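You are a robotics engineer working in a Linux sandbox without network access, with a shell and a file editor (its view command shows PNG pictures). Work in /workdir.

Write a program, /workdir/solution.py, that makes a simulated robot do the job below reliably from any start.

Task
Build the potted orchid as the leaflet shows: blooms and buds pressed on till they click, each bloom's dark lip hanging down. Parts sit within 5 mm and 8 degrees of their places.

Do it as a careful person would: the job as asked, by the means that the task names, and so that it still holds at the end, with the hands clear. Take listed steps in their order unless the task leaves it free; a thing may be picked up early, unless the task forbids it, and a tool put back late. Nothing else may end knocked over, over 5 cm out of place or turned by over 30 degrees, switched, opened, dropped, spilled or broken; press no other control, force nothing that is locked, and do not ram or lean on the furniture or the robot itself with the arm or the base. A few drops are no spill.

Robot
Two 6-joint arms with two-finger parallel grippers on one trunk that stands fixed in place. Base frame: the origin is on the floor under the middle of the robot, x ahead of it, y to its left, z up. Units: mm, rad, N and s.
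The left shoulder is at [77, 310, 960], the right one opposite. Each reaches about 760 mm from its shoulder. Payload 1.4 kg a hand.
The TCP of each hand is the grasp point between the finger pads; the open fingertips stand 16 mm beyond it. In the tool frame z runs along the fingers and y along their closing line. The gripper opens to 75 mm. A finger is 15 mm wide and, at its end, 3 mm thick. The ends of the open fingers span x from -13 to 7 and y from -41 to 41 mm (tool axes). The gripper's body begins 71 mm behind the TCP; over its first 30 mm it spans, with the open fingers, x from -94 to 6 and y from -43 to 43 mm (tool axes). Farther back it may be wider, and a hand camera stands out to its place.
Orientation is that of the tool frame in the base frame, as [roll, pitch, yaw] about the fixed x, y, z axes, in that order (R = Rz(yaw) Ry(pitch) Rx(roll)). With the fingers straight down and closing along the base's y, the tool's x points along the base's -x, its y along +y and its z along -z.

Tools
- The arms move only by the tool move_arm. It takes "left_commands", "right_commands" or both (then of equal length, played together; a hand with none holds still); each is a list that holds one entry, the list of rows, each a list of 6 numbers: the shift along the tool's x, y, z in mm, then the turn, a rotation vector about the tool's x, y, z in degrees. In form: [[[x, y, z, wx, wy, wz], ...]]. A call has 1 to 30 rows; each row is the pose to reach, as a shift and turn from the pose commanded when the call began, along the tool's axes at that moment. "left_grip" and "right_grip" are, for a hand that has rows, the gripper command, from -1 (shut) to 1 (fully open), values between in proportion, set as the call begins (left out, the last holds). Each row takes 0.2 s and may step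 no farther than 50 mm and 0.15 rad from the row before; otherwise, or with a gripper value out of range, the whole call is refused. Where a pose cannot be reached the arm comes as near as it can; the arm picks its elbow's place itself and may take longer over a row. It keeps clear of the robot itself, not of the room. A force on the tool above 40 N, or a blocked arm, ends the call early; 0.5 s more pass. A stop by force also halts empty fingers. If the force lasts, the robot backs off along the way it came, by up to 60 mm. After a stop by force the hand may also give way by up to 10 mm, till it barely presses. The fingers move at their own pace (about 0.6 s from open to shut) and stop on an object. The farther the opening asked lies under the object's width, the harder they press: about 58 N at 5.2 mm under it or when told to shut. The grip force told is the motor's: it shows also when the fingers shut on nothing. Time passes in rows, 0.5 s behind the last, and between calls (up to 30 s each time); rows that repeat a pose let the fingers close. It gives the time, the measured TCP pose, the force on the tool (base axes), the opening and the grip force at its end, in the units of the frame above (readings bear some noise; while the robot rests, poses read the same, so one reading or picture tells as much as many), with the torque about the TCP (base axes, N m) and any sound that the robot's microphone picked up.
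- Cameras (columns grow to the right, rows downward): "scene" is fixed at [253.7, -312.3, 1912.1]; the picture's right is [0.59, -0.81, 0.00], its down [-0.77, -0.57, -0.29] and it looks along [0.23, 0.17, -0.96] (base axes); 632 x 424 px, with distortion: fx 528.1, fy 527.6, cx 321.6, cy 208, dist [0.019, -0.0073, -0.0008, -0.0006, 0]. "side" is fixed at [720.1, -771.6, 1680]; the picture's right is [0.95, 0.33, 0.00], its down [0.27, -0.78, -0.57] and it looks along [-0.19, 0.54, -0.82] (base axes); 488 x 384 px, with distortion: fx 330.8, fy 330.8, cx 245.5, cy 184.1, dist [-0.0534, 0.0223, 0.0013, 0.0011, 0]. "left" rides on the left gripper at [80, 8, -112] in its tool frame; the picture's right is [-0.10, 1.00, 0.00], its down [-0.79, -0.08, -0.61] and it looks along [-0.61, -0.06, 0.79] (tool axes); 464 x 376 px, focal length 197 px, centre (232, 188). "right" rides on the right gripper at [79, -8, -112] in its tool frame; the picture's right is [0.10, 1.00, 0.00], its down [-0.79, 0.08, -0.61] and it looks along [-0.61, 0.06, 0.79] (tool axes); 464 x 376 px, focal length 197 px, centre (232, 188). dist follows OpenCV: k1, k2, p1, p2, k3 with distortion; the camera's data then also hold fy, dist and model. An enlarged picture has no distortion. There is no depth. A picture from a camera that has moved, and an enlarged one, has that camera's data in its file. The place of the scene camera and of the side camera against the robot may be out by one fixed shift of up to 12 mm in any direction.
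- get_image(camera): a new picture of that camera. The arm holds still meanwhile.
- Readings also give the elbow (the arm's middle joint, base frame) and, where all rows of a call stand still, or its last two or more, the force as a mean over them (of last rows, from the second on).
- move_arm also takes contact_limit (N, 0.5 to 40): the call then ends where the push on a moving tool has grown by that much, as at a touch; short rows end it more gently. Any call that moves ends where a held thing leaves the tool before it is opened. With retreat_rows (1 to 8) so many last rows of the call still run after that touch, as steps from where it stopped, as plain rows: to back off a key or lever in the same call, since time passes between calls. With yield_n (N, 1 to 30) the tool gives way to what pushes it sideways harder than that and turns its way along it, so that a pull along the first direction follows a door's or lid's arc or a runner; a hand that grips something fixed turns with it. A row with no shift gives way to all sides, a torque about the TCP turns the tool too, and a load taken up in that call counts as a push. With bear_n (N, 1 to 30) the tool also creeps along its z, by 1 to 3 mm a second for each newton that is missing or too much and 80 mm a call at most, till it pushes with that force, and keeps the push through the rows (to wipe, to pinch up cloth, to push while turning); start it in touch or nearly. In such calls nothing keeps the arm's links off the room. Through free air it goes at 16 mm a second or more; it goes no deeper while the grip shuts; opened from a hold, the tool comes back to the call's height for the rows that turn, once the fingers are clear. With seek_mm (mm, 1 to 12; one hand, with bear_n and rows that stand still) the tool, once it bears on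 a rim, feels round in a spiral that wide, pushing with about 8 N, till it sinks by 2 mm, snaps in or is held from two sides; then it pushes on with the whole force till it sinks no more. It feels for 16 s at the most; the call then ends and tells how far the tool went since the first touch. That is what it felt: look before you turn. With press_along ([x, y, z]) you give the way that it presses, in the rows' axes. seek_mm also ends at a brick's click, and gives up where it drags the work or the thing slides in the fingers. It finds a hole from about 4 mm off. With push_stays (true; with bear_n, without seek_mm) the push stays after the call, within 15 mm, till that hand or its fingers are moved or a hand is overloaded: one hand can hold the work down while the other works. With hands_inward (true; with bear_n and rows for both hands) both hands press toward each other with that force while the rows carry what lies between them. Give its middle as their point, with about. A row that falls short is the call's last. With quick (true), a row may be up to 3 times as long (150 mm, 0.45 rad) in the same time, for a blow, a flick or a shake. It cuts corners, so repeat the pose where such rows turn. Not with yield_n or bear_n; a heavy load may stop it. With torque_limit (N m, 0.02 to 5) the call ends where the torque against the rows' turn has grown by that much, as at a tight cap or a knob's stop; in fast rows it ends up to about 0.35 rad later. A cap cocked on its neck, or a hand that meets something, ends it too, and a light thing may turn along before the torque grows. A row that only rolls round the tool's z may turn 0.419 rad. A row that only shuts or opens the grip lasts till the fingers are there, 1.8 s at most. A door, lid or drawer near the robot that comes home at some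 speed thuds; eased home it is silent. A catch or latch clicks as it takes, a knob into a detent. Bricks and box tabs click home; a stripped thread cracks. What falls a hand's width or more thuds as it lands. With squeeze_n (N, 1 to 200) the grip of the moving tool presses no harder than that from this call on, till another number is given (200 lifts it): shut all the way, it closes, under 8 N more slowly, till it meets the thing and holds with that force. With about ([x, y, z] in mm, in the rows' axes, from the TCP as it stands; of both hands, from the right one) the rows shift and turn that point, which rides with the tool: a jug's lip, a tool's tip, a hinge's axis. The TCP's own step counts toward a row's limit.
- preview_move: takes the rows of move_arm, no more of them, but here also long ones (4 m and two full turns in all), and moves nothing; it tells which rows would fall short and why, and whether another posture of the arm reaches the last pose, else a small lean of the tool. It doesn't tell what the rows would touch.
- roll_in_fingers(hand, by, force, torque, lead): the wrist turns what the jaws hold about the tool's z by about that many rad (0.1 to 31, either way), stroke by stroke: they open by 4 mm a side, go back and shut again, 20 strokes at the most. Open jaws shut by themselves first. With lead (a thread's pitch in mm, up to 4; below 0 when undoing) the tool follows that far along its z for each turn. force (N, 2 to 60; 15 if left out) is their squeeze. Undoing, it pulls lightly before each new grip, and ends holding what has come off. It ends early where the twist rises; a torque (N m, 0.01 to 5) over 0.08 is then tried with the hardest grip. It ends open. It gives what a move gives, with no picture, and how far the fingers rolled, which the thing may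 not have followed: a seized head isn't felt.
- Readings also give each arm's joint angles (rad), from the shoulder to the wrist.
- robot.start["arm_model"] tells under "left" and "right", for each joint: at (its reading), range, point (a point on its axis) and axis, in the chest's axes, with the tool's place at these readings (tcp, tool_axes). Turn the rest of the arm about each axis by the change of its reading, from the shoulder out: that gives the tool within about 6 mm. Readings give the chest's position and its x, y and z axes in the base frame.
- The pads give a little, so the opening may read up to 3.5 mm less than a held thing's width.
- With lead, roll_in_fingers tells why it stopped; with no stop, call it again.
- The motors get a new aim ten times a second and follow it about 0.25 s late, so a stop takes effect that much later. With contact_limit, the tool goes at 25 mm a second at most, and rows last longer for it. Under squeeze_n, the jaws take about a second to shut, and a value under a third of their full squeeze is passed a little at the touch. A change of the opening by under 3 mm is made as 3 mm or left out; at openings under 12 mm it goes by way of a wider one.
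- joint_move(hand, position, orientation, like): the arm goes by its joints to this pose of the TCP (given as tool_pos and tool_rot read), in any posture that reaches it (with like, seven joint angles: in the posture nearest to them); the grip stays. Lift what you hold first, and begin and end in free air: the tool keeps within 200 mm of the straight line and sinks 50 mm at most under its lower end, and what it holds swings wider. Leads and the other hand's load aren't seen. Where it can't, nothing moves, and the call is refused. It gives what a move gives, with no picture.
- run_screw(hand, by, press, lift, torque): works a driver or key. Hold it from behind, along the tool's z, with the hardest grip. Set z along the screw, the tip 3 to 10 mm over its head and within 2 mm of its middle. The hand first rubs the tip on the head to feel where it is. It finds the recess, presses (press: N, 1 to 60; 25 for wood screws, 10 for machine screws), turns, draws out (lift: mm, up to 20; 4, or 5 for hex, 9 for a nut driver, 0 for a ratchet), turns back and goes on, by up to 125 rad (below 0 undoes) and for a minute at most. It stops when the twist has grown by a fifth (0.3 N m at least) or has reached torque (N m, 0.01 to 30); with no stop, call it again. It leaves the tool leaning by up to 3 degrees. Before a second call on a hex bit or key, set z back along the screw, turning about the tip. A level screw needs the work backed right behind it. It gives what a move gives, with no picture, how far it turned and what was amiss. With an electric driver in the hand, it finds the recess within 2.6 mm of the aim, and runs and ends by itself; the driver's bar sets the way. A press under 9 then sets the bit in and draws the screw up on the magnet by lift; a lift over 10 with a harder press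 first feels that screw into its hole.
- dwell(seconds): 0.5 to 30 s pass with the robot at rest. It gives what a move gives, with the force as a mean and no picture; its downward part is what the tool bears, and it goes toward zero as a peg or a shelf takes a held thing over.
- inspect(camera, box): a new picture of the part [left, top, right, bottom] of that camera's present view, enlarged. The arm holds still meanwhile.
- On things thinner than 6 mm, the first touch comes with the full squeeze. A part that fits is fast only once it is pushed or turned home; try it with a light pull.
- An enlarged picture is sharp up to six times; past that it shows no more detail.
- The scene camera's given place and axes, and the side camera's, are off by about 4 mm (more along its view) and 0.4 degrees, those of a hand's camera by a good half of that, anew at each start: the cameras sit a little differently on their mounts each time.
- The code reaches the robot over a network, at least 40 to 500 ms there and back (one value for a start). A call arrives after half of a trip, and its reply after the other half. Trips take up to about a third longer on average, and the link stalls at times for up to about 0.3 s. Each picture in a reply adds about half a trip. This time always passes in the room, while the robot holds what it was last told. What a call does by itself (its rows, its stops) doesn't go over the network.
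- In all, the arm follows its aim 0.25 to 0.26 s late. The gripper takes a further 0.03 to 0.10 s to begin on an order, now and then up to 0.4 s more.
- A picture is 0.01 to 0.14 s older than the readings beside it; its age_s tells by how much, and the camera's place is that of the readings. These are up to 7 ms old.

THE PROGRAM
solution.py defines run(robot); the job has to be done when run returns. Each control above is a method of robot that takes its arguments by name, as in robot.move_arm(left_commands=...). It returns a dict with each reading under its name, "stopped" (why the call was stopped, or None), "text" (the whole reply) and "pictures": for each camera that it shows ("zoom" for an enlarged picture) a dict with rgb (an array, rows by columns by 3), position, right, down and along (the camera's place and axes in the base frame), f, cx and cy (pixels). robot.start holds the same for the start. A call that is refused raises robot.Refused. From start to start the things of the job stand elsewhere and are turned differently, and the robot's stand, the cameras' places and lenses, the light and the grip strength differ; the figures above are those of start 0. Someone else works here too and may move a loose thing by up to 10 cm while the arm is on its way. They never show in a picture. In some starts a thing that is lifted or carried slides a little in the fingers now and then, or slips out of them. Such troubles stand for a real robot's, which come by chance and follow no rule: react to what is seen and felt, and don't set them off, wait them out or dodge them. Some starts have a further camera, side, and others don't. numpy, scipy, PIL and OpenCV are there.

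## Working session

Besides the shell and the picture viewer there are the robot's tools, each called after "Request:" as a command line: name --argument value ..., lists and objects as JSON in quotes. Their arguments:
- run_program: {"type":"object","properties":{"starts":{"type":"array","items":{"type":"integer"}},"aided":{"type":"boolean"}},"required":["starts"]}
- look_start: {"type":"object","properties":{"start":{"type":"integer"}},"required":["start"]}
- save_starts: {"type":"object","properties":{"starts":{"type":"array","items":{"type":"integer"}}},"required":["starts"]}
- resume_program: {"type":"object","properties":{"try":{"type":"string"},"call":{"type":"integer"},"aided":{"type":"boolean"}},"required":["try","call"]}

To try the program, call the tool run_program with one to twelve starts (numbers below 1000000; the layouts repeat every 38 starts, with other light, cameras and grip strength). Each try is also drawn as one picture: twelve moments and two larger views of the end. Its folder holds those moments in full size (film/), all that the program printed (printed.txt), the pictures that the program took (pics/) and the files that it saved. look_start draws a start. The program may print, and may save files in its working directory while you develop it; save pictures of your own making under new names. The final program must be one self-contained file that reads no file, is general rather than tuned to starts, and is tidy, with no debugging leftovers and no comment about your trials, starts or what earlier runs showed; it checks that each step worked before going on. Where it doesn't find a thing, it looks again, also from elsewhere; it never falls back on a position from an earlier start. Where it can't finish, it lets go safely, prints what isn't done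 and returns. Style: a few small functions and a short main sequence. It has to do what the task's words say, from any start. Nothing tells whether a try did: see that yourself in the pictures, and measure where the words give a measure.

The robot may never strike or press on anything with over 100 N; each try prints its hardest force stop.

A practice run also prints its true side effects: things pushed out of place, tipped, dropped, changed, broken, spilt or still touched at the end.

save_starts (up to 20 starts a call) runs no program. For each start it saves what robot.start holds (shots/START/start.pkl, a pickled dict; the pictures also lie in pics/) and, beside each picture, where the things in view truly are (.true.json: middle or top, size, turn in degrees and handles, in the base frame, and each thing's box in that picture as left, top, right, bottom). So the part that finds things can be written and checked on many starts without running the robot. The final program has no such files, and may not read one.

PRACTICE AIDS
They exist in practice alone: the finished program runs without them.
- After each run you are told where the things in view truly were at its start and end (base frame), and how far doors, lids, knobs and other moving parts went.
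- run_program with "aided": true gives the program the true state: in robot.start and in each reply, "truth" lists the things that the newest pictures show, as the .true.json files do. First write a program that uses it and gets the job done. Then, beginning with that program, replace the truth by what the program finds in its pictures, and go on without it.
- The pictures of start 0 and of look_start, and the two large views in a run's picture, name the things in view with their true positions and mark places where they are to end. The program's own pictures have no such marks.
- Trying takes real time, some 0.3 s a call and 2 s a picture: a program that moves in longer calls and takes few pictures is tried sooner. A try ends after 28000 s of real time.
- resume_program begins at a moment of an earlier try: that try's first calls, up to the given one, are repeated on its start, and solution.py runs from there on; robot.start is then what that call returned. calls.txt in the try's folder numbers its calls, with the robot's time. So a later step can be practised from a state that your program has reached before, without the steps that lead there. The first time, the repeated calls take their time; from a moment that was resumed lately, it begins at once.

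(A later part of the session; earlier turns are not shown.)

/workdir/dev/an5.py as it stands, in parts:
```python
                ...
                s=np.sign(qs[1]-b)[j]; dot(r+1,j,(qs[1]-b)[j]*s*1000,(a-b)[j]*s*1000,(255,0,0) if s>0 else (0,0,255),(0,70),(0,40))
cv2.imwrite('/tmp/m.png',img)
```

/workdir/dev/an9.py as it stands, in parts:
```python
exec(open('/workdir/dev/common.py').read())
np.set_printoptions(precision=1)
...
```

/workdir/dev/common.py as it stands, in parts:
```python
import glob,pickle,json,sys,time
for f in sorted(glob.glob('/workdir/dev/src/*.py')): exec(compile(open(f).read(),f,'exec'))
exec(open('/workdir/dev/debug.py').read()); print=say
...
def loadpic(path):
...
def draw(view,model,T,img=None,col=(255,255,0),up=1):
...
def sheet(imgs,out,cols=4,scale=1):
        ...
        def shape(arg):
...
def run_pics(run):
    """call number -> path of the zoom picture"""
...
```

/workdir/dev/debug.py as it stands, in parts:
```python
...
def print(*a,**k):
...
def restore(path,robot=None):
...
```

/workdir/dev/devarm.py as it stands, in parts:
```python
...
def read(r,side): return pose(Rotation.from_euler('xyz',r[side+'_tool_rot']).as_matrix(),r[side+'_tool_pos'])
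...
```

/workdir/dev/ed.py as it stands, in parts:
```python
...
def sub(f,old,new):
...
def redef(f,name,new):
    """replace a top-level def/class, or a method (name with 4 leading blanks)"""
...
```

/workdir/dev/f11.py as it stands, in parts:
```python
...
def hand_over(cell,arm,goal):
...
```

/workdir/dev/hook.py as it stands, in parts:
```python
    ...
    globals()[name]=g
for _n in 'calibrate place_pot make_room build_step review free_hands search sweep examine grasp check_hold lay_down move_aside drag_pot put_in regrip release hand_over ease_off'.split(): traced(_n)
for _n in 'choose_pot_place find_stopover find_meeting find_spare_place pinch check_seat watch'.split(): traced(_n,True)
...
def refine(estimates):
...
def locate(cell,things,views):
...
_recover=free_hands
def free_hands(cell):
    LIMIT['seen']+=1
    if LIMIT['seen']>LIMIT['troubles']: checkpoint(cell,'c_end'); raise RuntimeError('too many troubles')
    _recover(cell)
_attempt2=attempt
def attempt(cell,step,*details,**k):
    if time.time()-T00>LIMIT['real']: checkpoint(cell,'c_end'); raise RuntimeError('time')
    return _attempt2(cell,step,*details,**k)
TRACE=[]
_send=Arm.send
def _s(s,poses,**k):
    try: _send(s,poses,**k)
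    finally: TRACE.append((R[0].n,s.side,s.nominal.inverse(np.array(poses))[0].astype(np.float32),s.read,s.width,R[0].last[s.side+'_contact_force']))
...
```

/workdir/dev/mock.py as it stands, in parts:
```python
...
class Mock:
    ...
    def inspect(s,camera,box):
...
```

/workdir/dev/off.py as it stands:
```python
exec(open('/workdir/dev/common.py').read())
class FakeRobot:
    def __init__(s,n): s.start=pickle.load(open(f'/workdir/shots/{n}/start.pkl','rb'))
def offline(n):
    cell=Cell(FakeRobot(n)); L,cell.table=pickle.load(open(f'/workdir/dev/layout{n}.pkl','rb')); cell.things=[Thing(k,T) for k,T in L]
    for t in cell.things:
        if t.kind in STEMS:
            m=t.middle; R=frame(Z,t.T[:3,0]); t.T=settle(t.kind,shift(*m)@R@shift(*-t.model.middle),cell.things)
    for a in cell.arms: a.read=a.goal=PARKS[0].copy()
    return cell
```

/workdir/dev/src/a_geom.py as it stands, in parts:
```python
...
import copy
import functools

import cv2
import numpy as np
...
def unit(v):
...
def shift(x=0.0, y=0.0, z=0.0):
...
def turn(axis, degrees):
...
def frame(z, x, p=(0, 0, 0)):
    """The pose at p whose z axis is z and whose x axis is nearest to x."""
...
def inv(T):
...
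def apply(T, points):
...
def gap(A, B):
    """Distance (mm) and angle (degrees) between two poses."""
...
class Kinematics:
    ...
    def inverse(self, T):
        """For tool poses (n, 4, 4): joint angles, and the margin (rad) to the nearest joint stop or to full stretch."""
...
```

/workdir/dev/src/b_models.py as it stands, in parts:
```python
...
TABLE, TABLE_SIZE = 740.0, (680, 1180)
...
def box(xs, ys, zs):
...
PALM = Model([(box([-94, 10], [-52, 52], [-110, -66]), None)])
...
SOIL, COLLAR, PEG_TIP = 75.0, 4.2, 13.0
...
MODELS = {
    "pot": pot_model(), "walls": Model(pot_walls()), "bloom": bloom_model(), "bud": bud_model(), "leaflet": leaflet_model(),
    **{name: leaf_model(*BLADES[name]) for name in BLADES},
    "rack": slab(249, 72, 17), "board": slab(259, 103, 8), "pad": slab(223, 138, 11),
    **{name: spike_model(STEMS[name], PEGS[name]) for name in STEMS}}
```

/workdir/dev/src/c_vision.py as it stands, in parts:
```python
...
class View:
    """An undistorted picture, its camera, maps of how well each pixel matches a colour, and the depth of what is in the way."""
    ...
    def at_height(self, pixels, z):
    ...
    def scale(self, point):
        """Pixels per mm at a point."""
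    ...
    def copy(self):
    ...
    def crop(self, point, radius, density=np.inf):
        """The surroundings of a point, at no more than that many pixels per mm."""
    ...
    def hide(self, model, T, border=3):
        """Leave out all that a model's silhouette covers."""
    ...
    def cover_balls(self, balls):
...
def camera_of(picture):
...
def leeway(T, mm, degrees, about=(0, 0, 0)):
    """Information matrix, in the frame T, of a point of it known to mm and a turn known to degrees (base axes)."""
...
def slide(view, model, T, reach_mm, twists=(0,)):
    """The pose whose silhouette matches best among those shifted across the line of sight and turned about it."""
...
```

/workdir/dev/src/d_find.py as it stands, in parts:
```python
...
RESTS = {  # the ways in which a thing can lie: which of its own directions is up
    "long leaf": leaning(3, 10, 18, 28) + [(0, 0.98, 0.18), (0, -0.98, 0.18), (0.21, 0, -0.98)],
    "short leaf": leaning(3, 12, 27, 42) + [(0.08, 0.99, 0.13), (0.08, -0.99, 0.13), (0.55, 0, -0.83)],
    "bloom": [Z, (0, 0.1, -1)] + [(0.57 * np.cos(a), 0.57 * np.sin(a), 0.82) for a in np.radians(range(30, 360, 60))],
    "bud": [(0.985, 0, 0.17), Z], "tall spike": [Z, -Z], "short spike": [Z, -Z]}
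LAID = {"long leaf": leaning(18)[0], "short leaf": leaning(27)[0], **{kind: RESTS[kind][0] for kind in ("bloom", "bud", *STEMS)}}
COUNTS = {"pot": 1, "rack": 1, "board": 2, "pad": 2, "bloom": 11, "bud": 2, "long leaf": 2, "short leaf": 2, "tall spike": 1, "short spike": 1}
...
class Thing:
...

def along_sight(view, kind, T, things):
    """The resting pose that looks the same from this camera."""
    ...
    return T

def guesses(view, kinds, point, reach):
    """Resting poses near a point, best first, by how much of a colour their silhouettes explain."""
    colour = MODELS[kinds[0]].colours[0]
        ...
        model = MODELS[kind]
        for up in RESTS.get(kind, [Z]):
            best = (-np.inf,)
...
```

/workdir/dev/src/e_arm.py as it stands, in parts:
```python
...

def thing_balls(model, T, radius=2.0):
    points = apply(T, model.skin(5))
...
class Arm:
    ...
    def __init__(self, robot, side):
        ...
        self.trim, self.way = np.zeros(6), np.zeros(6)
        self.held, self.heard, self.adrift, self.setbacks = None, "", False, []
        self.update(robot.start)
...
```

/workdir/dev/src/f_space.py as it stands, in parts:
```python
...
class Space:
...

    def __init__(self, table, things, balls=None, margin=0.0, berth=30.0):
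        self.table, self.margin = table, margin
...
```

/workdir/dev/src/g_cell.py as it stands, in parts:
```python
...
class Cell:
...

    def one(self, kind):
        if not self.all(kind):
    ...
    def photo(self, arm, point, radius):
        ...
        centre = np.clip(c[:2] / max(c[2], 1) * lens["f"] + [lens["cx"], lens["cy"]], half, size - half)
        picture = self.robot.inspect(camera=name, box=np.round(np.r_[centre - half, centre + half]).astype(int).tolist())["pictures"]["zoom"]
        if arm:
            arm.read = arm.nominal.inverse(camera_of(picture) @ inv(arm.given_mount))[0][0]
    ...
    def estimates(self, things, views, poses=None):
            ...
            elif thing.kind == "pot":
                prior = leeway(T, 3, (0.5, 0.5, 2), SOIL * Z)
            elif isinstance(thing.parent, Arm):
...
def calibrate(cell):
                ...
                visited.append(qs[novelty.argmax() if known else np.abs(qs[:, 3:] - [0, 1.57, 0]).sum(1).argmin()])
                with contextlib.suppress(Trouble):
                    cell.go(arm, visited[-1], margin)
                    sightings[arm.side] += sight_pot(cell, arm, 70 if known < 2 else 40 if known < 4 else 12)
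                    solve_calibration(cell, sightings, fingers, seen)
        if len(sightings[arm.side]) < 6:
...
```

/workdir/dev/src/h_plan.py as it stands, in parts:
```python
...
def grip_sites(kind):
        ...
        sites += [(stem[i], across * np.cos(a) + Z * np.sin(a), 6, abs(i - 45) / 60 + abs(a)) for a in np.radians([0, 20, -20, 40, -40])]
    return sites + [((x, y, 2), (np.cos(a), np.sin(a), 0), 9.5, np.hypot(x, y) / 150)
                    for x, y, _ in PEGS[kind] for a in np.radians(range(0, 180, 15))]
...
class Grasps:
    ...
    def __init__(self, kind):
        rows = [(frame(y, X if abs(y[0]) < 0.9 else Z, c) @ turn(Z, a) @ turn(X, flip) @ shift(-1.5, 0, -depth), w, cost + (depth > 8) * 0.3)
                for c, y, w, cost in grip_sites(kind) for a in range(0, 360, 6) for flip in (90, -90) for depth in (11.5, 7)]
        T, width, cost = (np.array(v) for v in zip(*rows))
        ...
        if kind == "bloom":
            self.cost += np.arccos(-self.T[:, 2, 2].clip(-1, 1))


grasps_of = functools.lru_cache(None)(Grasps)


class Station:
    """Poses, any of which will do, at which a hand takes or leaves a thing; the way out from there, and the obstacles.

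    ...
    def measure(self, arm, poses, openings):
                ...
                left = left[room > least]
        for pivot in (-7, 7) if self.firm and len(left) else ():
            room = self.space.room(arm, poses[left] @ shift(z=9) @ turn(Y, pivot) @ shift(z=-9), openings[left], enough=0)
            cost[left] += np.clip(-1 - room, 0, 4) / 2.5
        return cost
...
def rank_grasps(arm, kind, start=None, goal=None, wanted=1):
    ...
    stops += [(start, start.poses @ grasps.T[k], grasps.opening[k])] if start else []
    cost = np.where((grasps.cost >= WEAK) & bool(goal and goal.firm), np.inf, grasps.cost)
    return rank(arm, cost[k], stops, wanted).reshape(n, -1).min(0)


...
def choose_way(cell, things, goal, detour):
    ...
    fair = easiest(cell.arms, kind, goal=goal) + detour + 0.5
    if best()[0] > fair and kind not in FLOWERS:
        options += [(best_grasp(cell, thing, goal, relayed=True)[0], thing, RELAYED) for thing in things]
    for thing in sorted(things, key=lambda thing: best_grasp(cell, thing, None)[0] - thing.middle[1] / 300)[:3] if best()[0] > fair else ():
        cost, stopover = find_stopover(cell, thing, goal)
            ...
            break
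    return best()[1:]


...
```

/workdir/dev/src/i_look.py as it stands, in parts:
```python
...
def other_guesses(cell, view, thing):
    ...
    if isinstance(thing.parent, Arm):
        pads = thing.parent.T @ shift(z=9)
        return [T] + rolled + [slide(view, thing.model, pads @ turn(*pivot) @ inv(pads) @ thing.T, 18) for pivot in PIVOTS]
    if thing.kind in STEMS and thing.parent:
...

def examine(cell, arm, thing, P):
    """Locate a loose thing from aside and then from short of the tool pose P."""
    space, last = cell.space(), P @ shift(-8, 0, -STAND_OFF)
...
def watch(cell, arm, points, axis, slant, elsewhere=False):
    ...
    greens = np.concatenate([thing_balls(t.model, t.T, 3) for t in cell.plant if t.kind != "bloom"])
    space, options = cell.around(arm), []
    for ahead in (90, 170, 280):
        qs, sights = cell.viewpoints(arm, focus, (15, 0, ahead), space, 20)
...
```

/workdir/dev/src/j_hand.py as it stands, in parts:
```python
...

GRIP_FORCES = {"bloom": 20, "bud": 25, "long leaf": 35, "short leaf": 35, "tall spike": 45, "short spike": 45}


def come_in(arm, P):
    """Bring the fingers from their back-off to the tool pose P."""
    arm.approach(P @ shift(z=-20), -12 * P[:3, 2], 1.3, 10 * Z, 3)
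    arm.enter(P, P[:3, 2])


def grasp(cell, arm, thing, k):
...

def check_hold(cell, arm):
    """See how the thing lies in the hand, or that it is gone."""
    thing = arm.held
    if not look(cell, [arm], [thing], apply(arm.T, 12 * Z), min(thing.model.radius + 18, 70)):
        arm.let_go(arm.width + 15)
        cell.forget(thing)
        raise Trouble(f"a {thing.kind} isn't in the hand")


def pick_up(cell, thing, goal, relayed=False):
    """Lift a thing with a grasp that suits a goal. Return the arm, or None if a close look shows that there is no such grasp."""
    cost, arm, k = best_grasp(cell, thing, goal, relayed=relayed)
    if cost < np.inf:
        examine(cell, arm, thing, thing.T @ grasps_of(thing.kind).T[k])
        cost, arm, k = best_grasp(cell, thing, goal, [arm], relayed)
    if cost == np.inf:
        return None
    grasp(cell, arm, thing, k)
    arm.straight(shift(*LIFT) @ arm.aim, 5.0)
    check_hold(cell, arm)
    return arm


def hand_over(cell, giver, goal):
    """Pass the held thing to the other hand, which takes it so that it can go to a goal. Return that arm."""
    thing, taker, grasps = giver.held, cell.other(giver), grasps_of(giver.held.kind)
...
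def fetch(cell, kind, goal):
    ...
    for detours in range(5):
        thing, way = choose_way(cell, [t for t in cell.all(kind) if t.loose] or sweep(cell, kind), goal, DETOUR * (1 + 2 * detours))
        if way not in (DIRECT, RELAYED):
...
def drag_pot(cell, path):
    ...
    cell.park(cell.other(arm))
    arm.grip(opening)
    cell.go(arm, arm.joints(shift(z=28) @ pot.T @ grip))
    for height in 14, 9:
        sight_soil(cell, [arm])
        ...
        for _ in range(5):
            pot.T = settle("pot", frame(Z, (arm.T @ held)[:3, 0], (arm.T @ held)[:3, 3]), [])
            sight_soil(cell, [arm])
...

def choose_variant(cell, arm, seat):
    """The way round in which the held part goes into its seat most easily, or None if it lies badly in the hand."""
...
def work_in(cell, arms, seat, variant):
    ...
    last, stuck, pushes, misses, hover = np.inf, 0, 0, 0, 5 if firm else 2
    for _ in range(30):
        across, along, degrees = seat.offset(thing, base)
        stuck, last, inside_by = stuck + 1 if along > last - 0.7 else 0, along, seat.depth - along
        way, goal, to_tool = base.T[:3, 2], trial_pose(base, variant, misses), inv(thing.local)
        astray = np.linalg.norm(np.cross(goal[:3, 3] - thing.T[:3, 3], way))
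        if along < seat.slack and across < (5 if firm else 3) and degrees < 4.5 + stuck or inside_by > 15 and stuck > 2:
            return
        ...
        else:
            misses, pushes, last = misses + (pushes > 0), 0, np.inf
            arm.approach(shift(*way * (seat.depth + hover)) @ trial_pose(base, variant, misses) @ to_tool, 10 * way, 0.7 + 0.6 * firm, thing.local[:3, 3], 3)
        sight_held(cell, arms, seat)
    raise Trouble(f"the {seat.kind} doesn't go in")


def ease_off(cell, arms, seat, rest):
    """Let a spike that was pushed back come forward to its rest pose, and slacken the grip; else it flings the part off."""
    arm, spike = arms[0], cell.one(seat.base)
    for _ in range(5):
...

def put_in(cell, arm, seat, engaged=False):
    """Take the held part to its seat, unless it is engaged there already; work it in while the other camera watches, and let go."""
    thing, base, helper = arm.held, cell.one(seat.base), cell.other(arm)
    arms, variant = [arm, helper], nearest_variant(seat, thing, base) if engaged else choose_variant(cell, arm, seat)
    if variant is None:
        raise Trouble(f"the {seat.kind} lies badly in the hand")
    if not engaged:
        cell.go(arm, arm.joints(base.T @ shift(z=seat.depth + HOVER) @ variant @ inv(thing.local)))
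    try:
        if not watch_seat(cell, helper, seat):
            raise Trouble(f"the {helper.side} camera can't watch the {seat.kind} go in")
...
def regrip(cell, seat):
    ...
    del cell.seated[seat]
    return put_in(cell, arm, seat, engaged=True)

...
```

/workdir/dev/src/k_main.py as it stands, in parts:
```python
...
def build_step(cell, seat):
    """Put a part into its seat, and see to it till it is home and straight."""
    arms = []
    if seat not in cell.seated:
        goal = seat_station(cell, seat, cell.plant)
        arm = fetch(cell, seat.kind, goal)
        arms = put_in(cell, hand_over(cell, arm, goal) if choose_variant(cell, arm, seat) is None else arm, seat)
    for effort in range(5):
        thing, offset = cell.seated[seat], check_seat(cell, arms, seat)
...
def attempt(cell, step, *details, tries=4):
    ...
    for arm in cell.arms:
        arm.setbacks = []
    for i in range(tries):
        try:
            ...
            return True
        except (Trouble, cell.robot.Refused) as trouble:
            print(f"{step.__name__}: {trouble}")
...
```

```bash
cd /workdir && cp -r dev/src /tmp/src_before_ctx && grep -n "^import\|^from" dev/src/a_geom.py && grep -n "COLOURS" -A12 dev/src/b_models.py | head -30 && cat > /tmp/e1.py <<'EOF'
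import sys; sys.path.insert(0,'/workdir/dev')
from ed import *
# 1 pot stays upright
sub('g','''                prior = leeway(T, 3, (0.5, 0.5, 2), SOIL * Z)''','''                T = upright(T)
                prior = leeway(T, (3, 3, 1.5), (0.1, 0.1, 2), SOIL * Z)''')
sub('d','''def along_sight(''','''def upright(T):
    """The pot's pose set straight on the table, with the soil over the same spot."""
    return frame(Z, T[:3, 0], (*apply(T, SOIL * Z)[:2], TABLE))


def along_sight(''')
sub('j','''settle("pot", frame(Z, (arm.T @ held)[:3, 0], (arm.T @ held)[:3, 3]), [])''','upright(arm.T @ held)')
# 2 work_in
sub('j','''        else:
            misses, pushes, last = misses + (pushes > 0), 0, np.inf
            arm.approach(shift(*way * (seat.depth + hover)) @ trial_pose(base, variant, misses) @ to_tool, 10 * way, 0.7 + 0.6 * firm, thing.local[:3, 3], 3)
''','''        else:
            misses, pushes, last = misses + (pushes > 0), 0, np.inf
            if inside_by > -1:
                arm.relax()
                arm.straight(shift(*way * (inside_by + 12) + (0 if firm else aside / max(astray / 2, 1))) @ arm.aim, 2.5)
            else:
                goal = shift(*way * (seat.depth + hover)) @ trial_pose(base, variant, misses)
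                arm.approach(goal @ to_tool, 10 * way, 0.7 + 0.6 * firm, thing.local[:3, 3], 3)
''')
sub('j','''        astray = np.linalg.norm(np.cross(goal[:3, 3] - thing.T[:3, 3], way))
''','''        aside = np.cross(way, np.cross(thing.T[:3, 3] - goal[:3, 3], way))
        astray = np.linalg.norm(aside)
''')
sub('j','''    for _ in range(30):
        across''','''    for _ in range(36):
        across''')
# 3 check_hold
redef('j','check_hold','''
def check_hold(cell, arm):
    """See how the thing lies in the hand, or that it is gone."""
    thing, local = arm.held, arm.held.local
    view = cell.photo(arm, apply(arm.T, 12 * Z), min(thing.model.radius + 18, 70))
    view.doubt = view.doubt * 0.2
    if arm.width < 2:
        arm.let_go(20)
        cell.forget(thing)
        raise Trouble(f"a {thing.kind} isn't in the hand")
    for pivot in 0, -70, 70, -140, 140:
        thing.local = pivoted(Y, pivot) @ local
        if locate(cell, [thing], [view]):
            return
    thing.local = local
''')
sub('g','''        picture = self.robot.inspect(camera=name, box=np.round(np.r_[centre - half, centre + half]).astype(int).tolist())["pictures"]["zoom"]
''','''        picture = self.robot.inspect(camera=name, box=np.round(np.r_[centre - half, centre + half]).astype(int).tolist())["pictures"]["zoom"]
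''')
sub('i','''        pads = thing.parent.T @ shift(z=9)
        return [T] + rolled + [slide(view, thing.model, pads @ turn(*pivot) @ inv(pads) @ thing.T, 18) for pivot in PIVOTS]''',
'''        return [T] + rolled + [slide(view, thing.model, thing.parent.T @ pivoted(*pivot) @ thing.local, 18) for pivot in PIVOTS]''')
sub('e','''def thing_balls(''','''def pivoted(axis, degrees):
    """A turn about the middle of the pads, in the tool frame."""
    return shift(z=9) @ turn(axis, degrees) @ shift(z=-9)


def thing_balls(''')
sub('h','''        for pivot in (-7, 7) if self.firm and len(left) else ():
            room = self.space.room(arm, poses[left] @ shift(z=9) @ turn(Y, pivot) @ shift(z=-9), openings[left], enough=0)
            cost[left] += np.clip(-1 - room, 0, 4) / 2.5''','''        for pivot in (-12, -7, 7, 12) if self.firm and len(left) else ():
            room = self.space.room(arm, poses[left] @ pivoted(Y, pivot), openings[left], enough=0)
            cost[left] += np.clip(-1 - room, 0, 4) * 20 / pivot ** 2''')
sub('j','''    come_in(arm, P)
    arm.grip(0, GRIP_FORCES[thing.kind])
    if not -7 < arm.width - grasps.width[k] < 4:
''','''    come_in(arm, P)
    arm.tried.append((thing.kind, k))
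    if gap(arm.T, P)[0] < 6:
        arm.grip(0, GRIP_FORCES[thing.kind])
    if arm.width < 2 or not -7 < arm.width - grasps.width[k] < 5:
''')
sub('e','''        self.held, self.heard, self.adrift, self.setbacks = None, "", False, []''','''        self.held, self.heard, self.adrift, self.setbacks, self.tried = None, "", False, [], []''')
sub('h','''    cost = np.where((grasps.cost >= WEAK) & bool(goal and goal.firm), np.inf, grasps.cost)
''','''    cost = np.where((grasps.cost >= WEAK) & bool(goal and goal.firm), np.inf, grasps.cost)
    cost += sum(0.8 * grasps.likeness(i) for tried, i in arm.tried if tried == kind)
''')
sub('h','''            self.cost += np.arccos(-self.T[:, 2, 2].clip(-1, 1))
''','''            self.cost += np.arccos(-self.T[:, 2, 2].clip(-1, 1))
        if kind == "bud":
            self.cost += np.maximum(-self.T[:, 2, 2] - 0.5, 0)

    def likeness(self, k):
        """For each grasp, how like one of them it is (0 to 1)."""
        return np.maximum(1 - np.linalg.norm((self.T - self.T[k]) * [1, 1, 1, 0.04], axis=(1, 2)), 0)
''')
sub('h','''w, cost + (depth > 8) * 0.3)
                for c, y, w, cost in grip_sites(kind) for a in range(0, 360, 6) for flip in (90, -90) for depth in (11.5, 7)]''',
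'''w, cost + (depth - 7) / 15)
                for c, y, w, cost in grip_sites(kind) for a in range(0, 360, 6) for flip in (90, -90) for depth in (11.5, 7, 9.5)[:2 + (kind == "bud")]]''')
sub('h','''9.5, np.hypot(x, y) / 150)''','''9.5, np.hypot(x, y) / 150 if np.hypot(x, y) < 170 else WEAK)''')
# 4
redef('k','free_hands','''
def free_hands(cell):
    """Fold back the empty arms, and lay down what the others hold."""
    for arm in sorted(cell.arms, key=lambda arm: arm.held is not None):
        with contextlib.suppress(Trouble):
            if arm.held:
                check_hold(cell, arm)
                lay_down(cell, arm, find_spare_place(cell, arm))
            cell.park(arm)
    if any(arm.held for arm in cell.arms):
        raise Trouble("a hand finds no way to lay down what it holds")
''')
sub('k','tries=4','tries=6')
sub('k','''        arm.setbacks = []
''','''        arm.setbacks, arm.tried = [], []
''')
sub('k','''(Trouble, cell.robot.Refused) as''','''(Trouble, ValueError, cell.robot.Refused) as''')
sub('f','berth=30.0','berth=12.0')
# 5
sub('j','''            with contextlib.suppress(Trouble):
                pinch(cell, seat, thing)
            if not thing.clicked:
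''','''            for effort in range(3):
                with contextlib.suppress(Trouble):
                    if not thing.clicked:
                        pinch(cell, seat, thing, effort)
            if not thing.clicked:
''')
sub('j','''    arm.grip(opening)
    cell.go(arm, arm.joints(poses[k] @ shift(z=-BACK_OFF)))
    sight_seat''','''    arm.setbacks.append(arm.joints(poses[k]))
    arm.grip(opening)
    cell.go(arm, arm.joints(poses[k] @ shift(z=-BACK_OFF)))
    sight_seat''')
redef('j','choose_variant','''
def choose_variant(cell, arm, seat, goal):
    """The way round in which the held part goes into its seat most easily, or None if it lies badly in the hand."""
    base, space, to_tool = cell.one(seat.base), cell.space(), inv(arm.held.local)
    poses = [base.T @ shift(z=height) @ seat.variants @ to_tool for height in (seat.slack, seat.depth + HOVER)]
    room = np.minimum(*[space.room(arm, T, arm.width + 11, enough=8) for T in poses])
    cost = np.minimum(strain(arm, poses[0]), 2) + np.minimum(goal.crowding(arm, goal.poses @ to_tool, np.full(len(room), arm.width + 10)), 4)
    merit = np.where(room > -3, room - 2 * cost - travel(arm.kin.inverse(poses[1])[0], arm.q) / 400, -np.inf)
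    return seat.variants[merit.argmax()] if room.max() > -3 else None
''')
sub('j','''def put_in(cell, arm, seat, engaged=False):
    """Take the held part to its seat, unless it is engaged there already; work it in while the other camera watches, and let go."""
    thing, base, helper = arm.held, cell.one(seat.base), cell.other(arm)
    arms, variant = [arm, helper], nearest_variant(seat, thing, base) if engaged else choose_variant(cell, arm, seat)
    if variant is None:
        raise Trouble(f"the {seat.kind} lies badly in the hand")
    if not engaged:
        cell.go(arm, arm.joints(base.T @ shift(z=seat.depth + HOVER) @ variant @ inv(thing.local)))
    try:
''','''def bring(cell, seat):
    """Fetch a part and hold it before its seat. Return the arm."""
    goal = seat_station(cell, seat, cell.plant)
    arm = fetch(cell, seat.kind, goal)
    if choose_variant(cell, arm, seat, goal) is None:
        arm = hand_over(cell, arm, goal)
    variant = choose_variant(cell, arm, seat, goal)
    if variant is None:
        raise Trouble(f"the {seat.kind} lies badly in the hand")
    cell.go(arm, arm.joints(cell.one(seat.base).T @ shift(z=seat.depth + HOVER) @ variant @ inv(arm.held.local)))
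    return arm


def put_in(cell, arm, seat):
    """Work the part that a hand holds at its seat in while the other camera watches, press it home and let go. Return both arms."""
    thing, base, helper = arm.held, cell.one(seat.base), cell.other(arm)
    arms, variant = [arm, helper], nearest_variant(seat, thing, base)
    try:
''')
sub('j','put_in(cell, arm, seat, engaged=True)','put_in(cell, arm, seat)')
sub('k','''    arms = []
    if seat not in cell.seated:
        goal = seat_station(cell, seat, cell.plant)
        arm = fetch(cell, seat.kind, goal)
        arms = put_in(cell, hand_over(cell, arm, goal) if choose_variant(cell, arm, seat) is None else arm, seat)
''','''    arms = [] if seat in cell.seated else put_in(cell, bring(cell, seat), seat)
''')
sub('i','''    space, options = cell.around(arm), []
''','''    moves = [0 * Z, -35 * axis, -30 * axis - BACK_OFF * worker.T[:3, 2]] if worker.held else [0 * Z]
    space, options = cell.space(balls=np.concatenate([worker.balls(worker.q, load=worker.load)[0] + [*move, 0] for move in moves]), berth=18), []
''')
# 7 strays
sub('d','''def guesses(view, kinds, point, reach):
    """Resting poses near a point, best first, by how much of a colour their silhouettes explain."""''','''def guesses(view, kinds, point, reach, ups=None):
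    """Poses near a point, resting or with other directions up, best first by how much of a colour their silhouettes explain."""''')
sub('d','for up in RESTS.get(kind, [Z]):','for up in ups or RESTS.get(kind, [Z]):')
sub('d','''LAID = {''','''ANY_WAY = [(np.sqrt(1 - z * z) * np.cos(2.4 * i), np.sqrt(1 - z * z) * np.sin(2.4 * i), z) for i, z in enumerate(np.linspace(-0.98, 0.98, 50))]
LAID = {''')
sub('i','''def examine(''','''def patches(cell, view, kind):
    """A view without the known things that look like a kind, and points on the lines of sight to what is left of its colour."""
    view, colour = view.copy(), MODELS[kind].colours[0]
    for thing in cell.things:
        if thing.kind in ("bloom", "leaflet") or thing.kind in RESTS and kind != "bloom":
            view.hide(thing.model, thing.T, 4 * view.scale(thing.middle))
    return view, [point for area, point, _ in blobs(view, colour, cell.table)[:4] if area > SEARCH[colour][0] / 2]


def find_stray(cell, kind, views):
    """Add a thing that two views show where none is known, however it lies. Return it, if there is one."""
    (first, ones), (second, others) = (patches(cell, view, kind) for view in views)
    eyes, radius = [view.camera[:3, 3] for view in views], MODELS[kind].radius
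    for one, other in itertools.product(ones, others):
        rays = unit([one - eyes[0], eyes[1] - other])
        lengths, miss = np.linalg.lstsq(rays.T, eyes[1] - eyes[0], rcond=None)[:2]
        thing = Thing(kind, shift(*eyes[0] + lengths[0] * rays[0] - MODELS[kind].middle))
        if miss.sum() < (radius / 2 + 3) ** 2 and -radius / 2 < thing.middle[2] - TABLE < 250:
            poses = [T for view in (first, second) for _, _, T in guesses(view, [kind], thing.middle, radius / 2 + 5, ANY_WAY)[:6]]
            found = max((refine(cell.estimates([thing], views, [T]))[0] for T in poses), key=lambda e: e.share)
            if found.share > 0.6:
                thing.T = found.T
                cell.things.append(thing)
                return thing
    return None


def examine(''')
sub('i','''        cell.forget(thing)
        raise Trouble(f"a {thing.kind} isn't where it was")
''','''        cell.forget(thing)
        thing = find_stray(cell, thing.kind, views)
    return thing
''')
sub('i','''    """Locate a loose thing from aside and then from short of the tool pose P."""''','''    """Locate a loose thing from aside and then from short of the tool pose P. Return it as it is found, if it is there."""''')
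redef('j','pick_up','''
def pick_up(cell, thing, goal, relayed=False):
    """Lift a thing with a grasp that suits a goal. Return the arm, or None if a close look shows that there is no such grasp."""
    kind, (cost, arm, k) = thing.kind, best_grasp(cell, thing, goal, relayed=relayed)
    if cost < np.inf:
        thing = examine(cell, arm, thing, thing.T @ grasps_of(kind).T[k])
        if not thing:
            raise Trouble(f"a {kind} isn't where it was")
        cost, arm, k = best_grasp(cell, thing, goal, [arm], relayed)
    if cost == np.inf:
        return None
    grasp(cell, arm, thing, k)
    arm.straight(shift(*LIFT) @ arm.aim, 5.0)
    check_hold(cell, arm)
    return arm
''')
redef('i','sweep','''
def look_down(cell, spot, shunned=Z):
    """A wide view of a spot on the table, from above but not along a shunned line of sight; None if no camera gets there."""
    arm = cell.arms[int(spot[1] < 0)]
    qs, sights = cell.viewpoints(arm, spot, (70, 0, 230), cell.space(), 30)
    if not len(qs):
        return None
    cost = sights[:, 2] + 5 * np.maximum(sights @ shunned - 0.87, 0) + travel(qs, arm.q) / 5000 + cell.rng.random(len(qs)) / 5
    cell.go(arm, qs[cost.argmin()])
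    return cell.photo(arm, spot, 130)


def sweep(cell, kind):
    """Look over the table with the hands' cameras, from the pot outward, until loose things of a kind turn up."""
    spots = box(cell.table[0, 0] + np.array([80, 250, 420]), np.linspace(cell.table[0, 1] + 90, cell.table[1, 1] - 90, 7), [TABLE])
    for view in filter(None, (look_down(cell, spot) for spot in spots[np.argsort(np.linalg.norm(spots - cell.pot.middle, axis=1))])):
        find_things(view.copy(), cell.things, cell.table)
        for point in patches(cell, view, kind)[1][:2]:
            if not cell.loose(kind) and (second := look_down(cell, point, unit(point - view.camera[:3, 3]))):
                find_stray(cell, kind, [second, view])
        if cell.loose(kind):
            return cell.loose(kind)
    raise Trouble(f"no {kind} is left on the table")
''')
sub('j','[t for t in cell.all(kind) if t.loose] or sweep','cell.loose(kind) or sweep')
sub('g','''    def one(self, kind):''','''    def loose(self, kind):
        return [thing for thing in self.all(kind) if thing.loose]

    def one(self, kind):''')
sub('h','''    if best()[0] > fair and kind not in FLOWERS:
        options += [(best_grasp(cell, thing, goal, relayed=True)[0], thing, RELAYED) for thing in things]
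''','''    if best()[0] > fair:
        options += [(best_grasp(cell, thing, goal, relayed=True)[0], thing, RELAYED) for thing in things if kind not in FLOWERS]
''')
sub('h','''            break
    return best()[1:]''','''            break
    if best()[0] >= 20:
        options += [(best_grasp(cell, thing, goal, relayed=True)[0], thing, RELAYED) for thing in things if kind in FLOWERS]
    return best()[1:]''')
sub('a','import functools\n','import functools\nimport itertools\n')
EOF
python /tmp/e1.py && cat dev/f11.py && cat dev/common.py | head -70
```

```text
1:import contextlib
2:import copy
3:import functools
5:import cv2
6:import numpy as np
7:from scipy.interpolate import PchipInterpolator
8:from scipy.linalg import block_diag
9:from scipy.optimize import least_squares
10:from scipy.spatial import ConvexHull, cKDTree
11:from scipy.spatial.transform import Rotation
7:COLOURS = {
8-    "leaf": lambda r, g, b: (g - np.maximum(r, b)) / (g + 0.05) * 5 - 0.3,
9-    "stem": lambda r, g, b: np.minimum((g - b) * 6 - 0.3 * (g + 0.05), (g - r) * 5 + 0.7 * (g + 0.05)) / (g + 0.05),
10-    "soil": lambda r, g, b: np.minimum((g - b) * 4 - 0.4, (g - 0.92 * r) * 16),
11-    "slot": lambda r, g, b: 1 - (g - b) * 3.5,
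12-    "petal": lambda r, g, b: (np.minimum(r, 1.5 * b) - g - np.maximum(g - b, 0) * 3) / (r + 0.1) * 4 - 0.25,
13-    "hub": lambda r, g, b: (np.minimum(r, 1.1 * b) - g) / (g + 0.05) * 9 - 0.3,
14-    "lip": lambda r, g, b: np.minimum(r - 2.6 * g, 3 * (r - 1.3 * b)) / (r + 0.08) * 2.5,
15-    "lobe": lambda r, g, b: np.minimum(g - 1.9 * b, 3 * (r - g)) / (g + 0.08) * 2.5,
16-    "column": lambda r, g, b: np.minimum(g - 0.68 * r, b - 0.45 * r) / (r + 0.08) * 5,
17-    "bud": lambda r, g, b: np.minimum((g - b) * 5 - 0.6 * (g + 0.05), (g - r) * 7 + 0.9 * (g + 0.05)) / (g + 0.05),
18-    "wood": lambda r, g, b: np.minimum(r - g, g - b) / (r + 0.1) * 16 - 0.4,
19-    "finger": lambda r, g, b: 2.2 - (r + g + b) * 1.2,
--
24:    """A rigid thing as convex pieces, each of one colour; those of other colours than COLOURS aren't looked for."""
25-
26-    def __init__(self, pieces, covers=({}, {})):
27-        self.vertices = np.concatenate([np.asarray(v, float) for v, _ in pieces])
28-        ends = np.cumsum([len(v) for v, _ in pieces])
29-        self.pieces = [(np.arange(e - len(v), e), colour) for e, (v, colour) in zip(ends, pieces)]
30:        self.colours = list(dict.fromkeys(colour for _, colour in pieces if colour in COLOURS))
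31-        self.covers = covers  # which colours hide which, seen from the side of +z and from that of -z
32-        self.middle = (self.vertices.min(0) + self.vertices.max(0)) / 2
33-        self.radius = np.linalg.norm(self.vertices - self.middle, axis=1).max()
34-        self.skins, self.spacing = {}, 12 if self.radius > 200 else 1.5 if self.radius < 30 else 2.5
35-
36-    def skin(self, spacing):
37-        """Points on the surface, about that far apart."""
38-        if spacing not in self.skins:
39-            points = []
"""Planner dry run: python dev/f11.py starts"""
exec(open('/workdir/dev/off.py').read())
def tag(t): return '%s(%.0f,%.0f)'%(t.kind.split()[0][0]+t.kind.split()[-1][:2],*t.middle[:2])
def move_aside(cell,thing,st):
    if st is None: raise Trouble('nohold')
    c,arm,k=best_grasp(cell,thing,st)
    print('[%s %s%.1f>%.0f,%.0f]'%(tag(thing),arm.side[0],c,*apply(st.poses[0],thing.model.middle)[:2]),end=' '); thing.T=st.poses[0]
def pick_up(cell,thing,goal,relayed):
    c,arm,k=best_grasp(cell,thing,goal,relayed=relayed); g=grasps_of(thing.kind)
    if c==np.inf: print('!lost',end=''); return None
    arm.held=thing; thing.parent=arm; thing.local=inv(g.T[k]); arm.width=g.width[k]; print('%s%.1f'%(arm.side[0],c),end=''); return arm
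def hand_over(cell,arm,goal):
    try: T,k2=find_meeting(cell,arm,goal); print('{a%.0f}'%angle(inv(arm.held.local)[:3,2],grasps_of(arm.held.kind).T[k2][:3,2]),end='')
    except Trouble: print('!!meet',end='')
    return arm
for n in map(int,sys.argv[1:]):
    cell=offline(n); t0=time.time()
    if cell.pot.T[0,0]<0: cell.pot.T=cell.pot.T@turn(Z,180)
    place=choose_pot_place(cell); track=pot_track(cell.pot.T,place); print('START',n,cell.pot.T[:2,3].round(),place[:2,3].round(),end=' ')
    for tr in track,np.zeros((0,3)):
      try: clear_away(cell,place,tr)
      except Trouble as e: print('!!',e,end=' ')
      cell.pot.T=place; print('|',end=' ')
    for seat in (SEATS[1::-1] if place[1,3]>0 else SEATS[:2])+SEATS[2:]:
        goal=seat_station(cell,seat,[x for x in cell.things if x.parent or x.kind=='pot'])
        loose=[x for x in cell.all(seat.kind) if x.loose]
        if not loose: continue
        print(' %d%s:'%(SEATS.index(seat),'*'*(seat.base!='pot' and not goal.pinches)),end='')
        try: arm=fetch(cell,seat.kind,goal); thing=arm.held; arm.held=None; arm.width=75
        except Trouble as e: print('!!',e,end=' '); thing=loose[0]
        thing.parent=cell.all(seat.base)[0]; thing.local=seat.T
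    print(' time %.0f'%(time.time()-t0),flush=True)
import glob,pickle,json,sys,time
for f in sorted(glob.glob('/workdir/dev/src/*.py')): exec(compile(open(f).read(),f,'exec'))
exec(open('/workdir/dev/debug.py').read()); print=say
from PIL import Image
np.set_printoptions(precision=2,suppress=True,linewidth=200)
def loadpic(path):
    p=json.load(open(path[:-4]+'.json')); p['rgb']=np.array(Image.open(path).convert('RGB')); return p
def draw(view,model,T,img=None,col=(255,255,0),up=1):
    if img is None: img=np.clip(view.rgb*170,0,255).astype(np.uint8).copy(); img=cv2.resize(img,None,fx=up,fy=up,interpolation=cv2.INTER_CUBIC)
    a,n,c=outline(view,model,T,3)
    if len(a):
      for p in view.project(apply(T,a)):
        x,y=np.round((p+.5)*up-.5).astype(int)
        if 0<=x<img.shape[1] and 0<=y<img.shape[0]: img[y,x]=col
    return img
def sheet(imgs,out,cols=4,scale=1):
    if scale!=1: imgs=[cv2.resize(i,None,fx=scale,fy=scale,interpolation=cv2.INTER_AREA) for i in imgs]
    h=max(i.shape[0] for i in imgs);w=max(i.shape[1] for i in imgs); rows=(len(imgs)+cols-1)//cols
    M=np.zeros((h*rows,w*cols,3),np.uint8)
    for k,i in enumerate(imgs): M[(k//cols)*h:(k//cols)*h+i.shape[0],(k%cols)*w:(k%cols)*w+i.shape[1]]=i
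    Image.fromarray(M).save(out)
def label(img,t):
    cv2.putText(img,str(t),(3,14),cv2.FONT_HERSHEY_SIMPLEX,0.5,(255,255,0),1); return img
def greywhite(rgb):
    x=rgb.reshape(-1,3).astype(float); s=x.sum(1); k=(s>np.percentile(s,50))&((x.max(1)-x.min(1))<0.25*x.max(1))
    return np.median(x[k],0) if k.sum()>50 else np.full(3,130.)
def bundle(make,params,obs,sig,rounds=(6,4,3,3),spreads=None,verbose=True):
    """obs: list of dict(views=[...],T=pose,spread=info,prior=pose). Refines shape params and the poses."""
    params=np.array(params,float); p0=params.copy(); n=len(params)
    for reach in rounds:
        cache={}
        def shape(arg):
            if arg not in cache:
                mk=make if arg is None else lambda p:make(p,arg)
                m=mk(params); cache[arg]=m,np.stack([(mk(params+np.eye(n)[k]*1e-3).vertices-m.vertices)/1e-3 for k in range(n)],-1)
            return cache[arg]
        H=np.diag(np.asarray(sig,float)**-2.0*np.ones(n)); g=H@(p0-params); R=[]
        for o in obs:
            m,dV=shape(o.get('arg'))
            o['T'],o['share'],_=fit(m,o['T'],o['views'],o['spread'],(reach,reach),o.get('prior'))
            T=o['T']; A=np.zeros((6+n,6+n)); A[:6,:6]=o['spread']; bb=np.zeros(6+n)
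            if o.get('prior') is not None: bb[:6]=o['spread']@twist(inv(T)@o['prior'])
            for view in o['views']:
                a,b,t,normal,colour=outline(view,m,T,3.0)
                if len(a)<8: continue
                local=m.vertices[a]+(m.vertices[b]-m.vertices[a])*t[:,None]
                miss,clear=find_edges(view,view.project(apply(T,local)),normal,colour,reach)
                M=inv(view.camera)@T; c=apply(M,local)
                slope=(np.c_[normal,-np.sum(normal*c[:,:2],1)/c[:,2]]*(view.f/c[:,2:]))@M[:3,:3]
                d=dV[a]+(dV[b]-dV[a])*t[:,None,None]
                Jm=np.c_[slope,np.cross(local,slope),np.einsum('nc,nck->nk',slope,d)]
                w=(clear>0.3)/(1+(miss/max(reach/2.5,1))**2)**2*0.25
                A+=Jm.T@(Jm*w[:,None]); bb+=Jm.T@(miss*w); R.append(np.abs(miss[clear>0.3]))
            S=A[6:,:6]@np.linalg.inv(A[:6,:6]); H+=A[6:,6:]-S@A[:6,6:]; g+=bb[6:]-S@bb[:6]
        params+=np.linalg.solve(H,g)
        if verbose: print('reach',reach,'median miss px',np.median(np.concatenate(R)).round(3),'share',np.mean([o['share'] for o in obs]).round(3))
    return params,np.sqrt(np.diag(np.linalg.inv(H)))
def run_pics(run):
    """call number -> path of the zoom picture"""
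    calls=[int(l.split()[0]) for l in open(f'/workdir/runs/{run}/calls.txt') if l.split()[-1]=='inspect']
    files=sorted(glob.glob(f'/workdir/runs/{run}/pics/*_zoom.png'),key=lambda f:int(f.split('/')[-1].split('_')[0]))
    return dict(zip(calls,files))
```

```bash
cd /workdir && cat > /tmp/e2.py <<'EOF'
import sys; sys.path.insert(0,'/workdir/dev')
from ed import *
redef('j','check_hold','''
def check_hold(cell, arm):
    """See how the thing lies in the hand, or that it is gone."""
    thing, local = arm.held, arm.held.local
    if arm.width < EMPTY:
        arm.let_go(20)
        cell.forget(thing)
        raise Trouble(f"a {thing.kind} isn't in the hand")
    views = close_views(cell, [arm], apply(arm.T, 12 * Z), min(thing.model.radius + 18, 70))
    for pivot in 0, -70, 70, -140, 140:
        thing.local = pivoted(Y, pivot) @ local
        if locate(cell, [thing], views):
            return
    thing.local = local
''')
sub('j','arm.width < 2 or','arm.width < EMPTY or')
sub('j','''GRIP_FORCES =''','''EMPTY = 2.0  # mm of opening under which the fingers hold nothing
GRIP_FORCES =''')
redef('i','look','''
def close_views(cell, arms, point, radius):
    """Views that show things as the first arm has to reach them; a second camera tells how they lie to each other."""
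    views = [cell.photo(arm, point, radius) for arm in arms]
    for view, doubt in zip(views, (0.2, 2)):
        view.doubt = view.doubt * doubt
    return views


def look(cell, arms, things, point, radius):
    return locate(cell, things, close_views(cell, arms, point, radius))
''')
EOF
python /tmp/e2.py; grep -n "def restore" -A14 dev/debug.py; ls runs/038_start9/c_*.pkl | tail -4; grep -n "^ *\[12[1-4][0-9]|" runs/038_start9/log.txt | head -12; tail -3 runs/038_start9/log.txt; (OMP_NUM_THREADS=1 nohup python dev/f11.py 0 1 2 3 4 5 6 7 8 9 > /tmp/f11_a.txt 2>&1 &)
```

```text
36:def restore(path,robot=None):
37-    r=robot and Counted(robot)
38-    class U(pickle.Unpickler):
39-        def persistent_load(s,p): return globals()[p[1]] if p[0]=='c' else r if p[0]=='r' else MODELS[p[1]] if p[0]=='m' else SEATS[p[1]]
40-    cell=U(open(path,'rb')).load()
41-    if r: r.n=cell.n
42-    return cell
43-def overlay(estimates,j):
44-    view=estimates[0].views[j]; img=np.clip(view.rgb*150,0,255).astype(np.uint8).copy()
45-    for e,col in zip(estimates,((255,255,0),(0,255,255),(255,0,0))):
46-        a,n,c=outline(e.views[j],e.model,e.T,4)
47-        for x,y in np.round(e.views[j].project(apply(e.T,a))).astype(int):
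48-            if 0<=x<img.shape[1] and 0<=y<img.shape[0]: img[y,x]=col
49-    cv2.putText(img,' '.join('%.2f'%e.share for e in estimates),(3,14),0,0.5,(255,255,0),1)
50-    return img
runs/038_start9/c_make_room.pkl
runs/038_start9/c_place_pot.pkl
runs/038_start9/c_prepare.pkl
runs/038_start9/c_review.pkl
922:  [1248|2549] TROUBLE no bloom is left on the table
924:[1248|2549] free_hands
925:[1248|2549] search
                                                                  ^^^^^^^^^^^^^^^^^^^^^^^^^^^^^^^^^^^^^^^
RuntimeError: too many troubles
```

```bash
cd /workdir && ls runs/038_start9/c_*.pkl | tr '\n' ' ' | sed 's#runs/038_start9/##g'; cat > /tmp/t20.py <<'EOF'
exec(open('/workdir/dev/common.py').read())
run='038_start9'; cell=restore(f'/workdir/runs/{run}/c_end.pkl'); pics=run_pics(run)
def view_of(n):
    p=loadpic(pics[n]); C=camera_of(p)
    best=None
    for arm in cell.arms:
        q,m=arm.nominal.inverse(C@inv(arm.given_mount))
        if m[0]>0.05 and (best is None or abs(q[0][0])<best[0]): best=(abs(q[0][0]),arm,q[0])
    spot=C[:3,3]+C[:3,2]*(TABLE-C[2,3])/C[2,2]
    out=[]
    for arm in cell.arms:
        q,m=arm.nominal.inverse(C@inv(arm.given_mount))
        out.append((arm,q[0],m[0]))
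    return p,out
ns=[1221,1230,1234,1242]; views=[]
for n in ns:
    p,out=view_of(n)
    prev=[l for l in open(f'/workdir/runs/{run}/calls.txt') if int(l.split()[0])==n]
    v0=View(p,np.ones(3)); spot=v0.at_height(np.array(v0.shape[::-1])/2,TABLE)
    arm=cell.arms[int(spot[1]<0)]; arm.read=[o for o in out if o[0] is arm][0][1]
    v=View(p,cell.whites[arm.side],arm.eye); v.cover_balls(arm.balls(arm.q)[0]); v.hide(PALM,arm.T); views.append(v)
    print(n,arm.side,spot.round(),[pt.round() for pt in patches(cell,v,'bloom')[1]])
print(len(cell.all('bloom')))
imgs=[]
for i,j in itertools.permutations(range(4),2):
    if i<j:
        t0=time.time(); th=find_stray(cell,'bloom',[views[i],views[j]])
        print(ns[i],ns[j],th and (th.middle.round(),th.T[:3,2].round(2),th.T[2,:3].round(2)),'%.0fs'%(time.time()-t0))
        if th:
            cell.things.remove(th); c=views[i].crop(th.middle,45); imgs.append(cv2.resize(draw(c,th.model,th.T,up=2),(240,240)))
if imgs: sheet(imgs,'/tmp/m.png',6)
EOF
OMP_NUM_THREADS=1 python /tmp/t20.py
```

```text
c_build_step00.pkl c_build_step01.pkl c_build_step02.pkl c_build_step03.pkl c_build_step04.pkl c_build_step05.pkl c_build_step06.pkl c_build_step07.pkl c_build_step08.pkl c_build_step09.pkl c_build_step10.pkl c_build_step11.pkl c_build_step12.pkl c_build_step13.pkl c_build_step14.pkl c_build_step15.pkl c_build_step16.pkl c_build_step17.pkl c_build_step17b.pkl c_build_step18.pkl c_calibrate.pkl c_end.pkl c_make_room.pkl c_place_pot.pkl c_prepare.pkl c_review.pkl 1221 right [ 434. -325.  740.] [array([ 378., -361.,  755.])]
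1230 right [ 334. -410.  740.] [array([ 378., -360.,  755.])]
1234 right [ 433. -486.  740.] [array([ 374., -354.,  755.])]
1242 right [ 336. -539.  740.] [array([ 380., -363.,  755.])]
10
1221 1230 None 3s
1221 1234 None 2s
1221 1242 None 2s
1230 1234 None 2s
1230 1242 None 2s
1234 1242 None 2s
```

```bash
cd /workdir && cat >> /tmp/t20.py <<'EOF'
kind='bloom'; vs=[views[0],views[1]]
(first, ones), (second, others) = (patches(cell, view, kind) for view in vs)
eyes, radius = [view.camera[:3, 3] for view in vs], MODELS[kind].radius
rays = unit([ones[0] - eyes[0], eyes[1] - others[0]])
lengths, miss = np.linalg.lstsq(rays.T, eyes[1] - eyes[0], rcond=None)[:2]
thing = Thing(kind, shift(*eyes[0] + lengths[0] * rays[0] - MODELS[kind].middle)); print(thing.middle,miss)
imgs=[]
for view in first,second:
  for sc,_,T in guesses(view, [kind], thing.middle, radius / 2 + 5, ANY_WAY)[:6]:
    e=refine(cell.estimates([thing], vs, [T]))[0]; print(round(sc),T[2,:3].round(2),e.T[2,:3].round(2),round(e.share,2))
    if len(imgs)<12:
      for v in e.views: imgs.append(cv2.resize(draw(v.crop(thing.middle,45),thing.model,e.T,up=2),(200,200)))
sheet(imgs,'/tmp/m.png',6)
EOF
sed -i 's/^for i,j in itertools.permutations(range(4),2):/for i,j in []:/' /tmp/t20.py; OMP_NUM_THREADS=1 python /tmp/t20.py | tail -14
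```

```text
10
[ 378.41 -360.37  752.33] [0.96]
97 [ 0.22 -0.97 -0.06] [ 0.19 -0.97 -0.12] 0.56
78 [ 0.5   0.87 -0.02] [0.47 0.88 0.02] 0.49
46 [-0.82  0.57 -0.1 ] [-0.79  0.61 -0.02] 0.52
42 [-0.63 -0.76 -0.18] [-0.61 -0.78 -0.13] 0.5
5 [ 0.98  0.13 -0.14] [ 0.98  0.13 -0.12] 0.45
-5 [ 0.68 -0.68 -0.26] [ 0.68 -0.72 -0.14] 0.43
283 [ 0.22 -0.97 -0.06] [ 0.2  -0.97 -0.1 ] 0.55
272 [ 0.25  0.8  -0.54] [ 0.26  0.8  -0.54] 0.33
218 [-0.75 -0.43 -0.5 ] [-0.74 -0.43 -0.52] 0.35
215 [ 0.35 -0.74 -0.58] [ 0.36 -0.78 -0.51] 0.29
211 [-0.63 -0.76 -0.18] [-0.63 -0.77 -0.11] 0.31
210 [-0.33 -0.63 -0.7 ] [-0.36 -0.7  -0.61] 0.46
```

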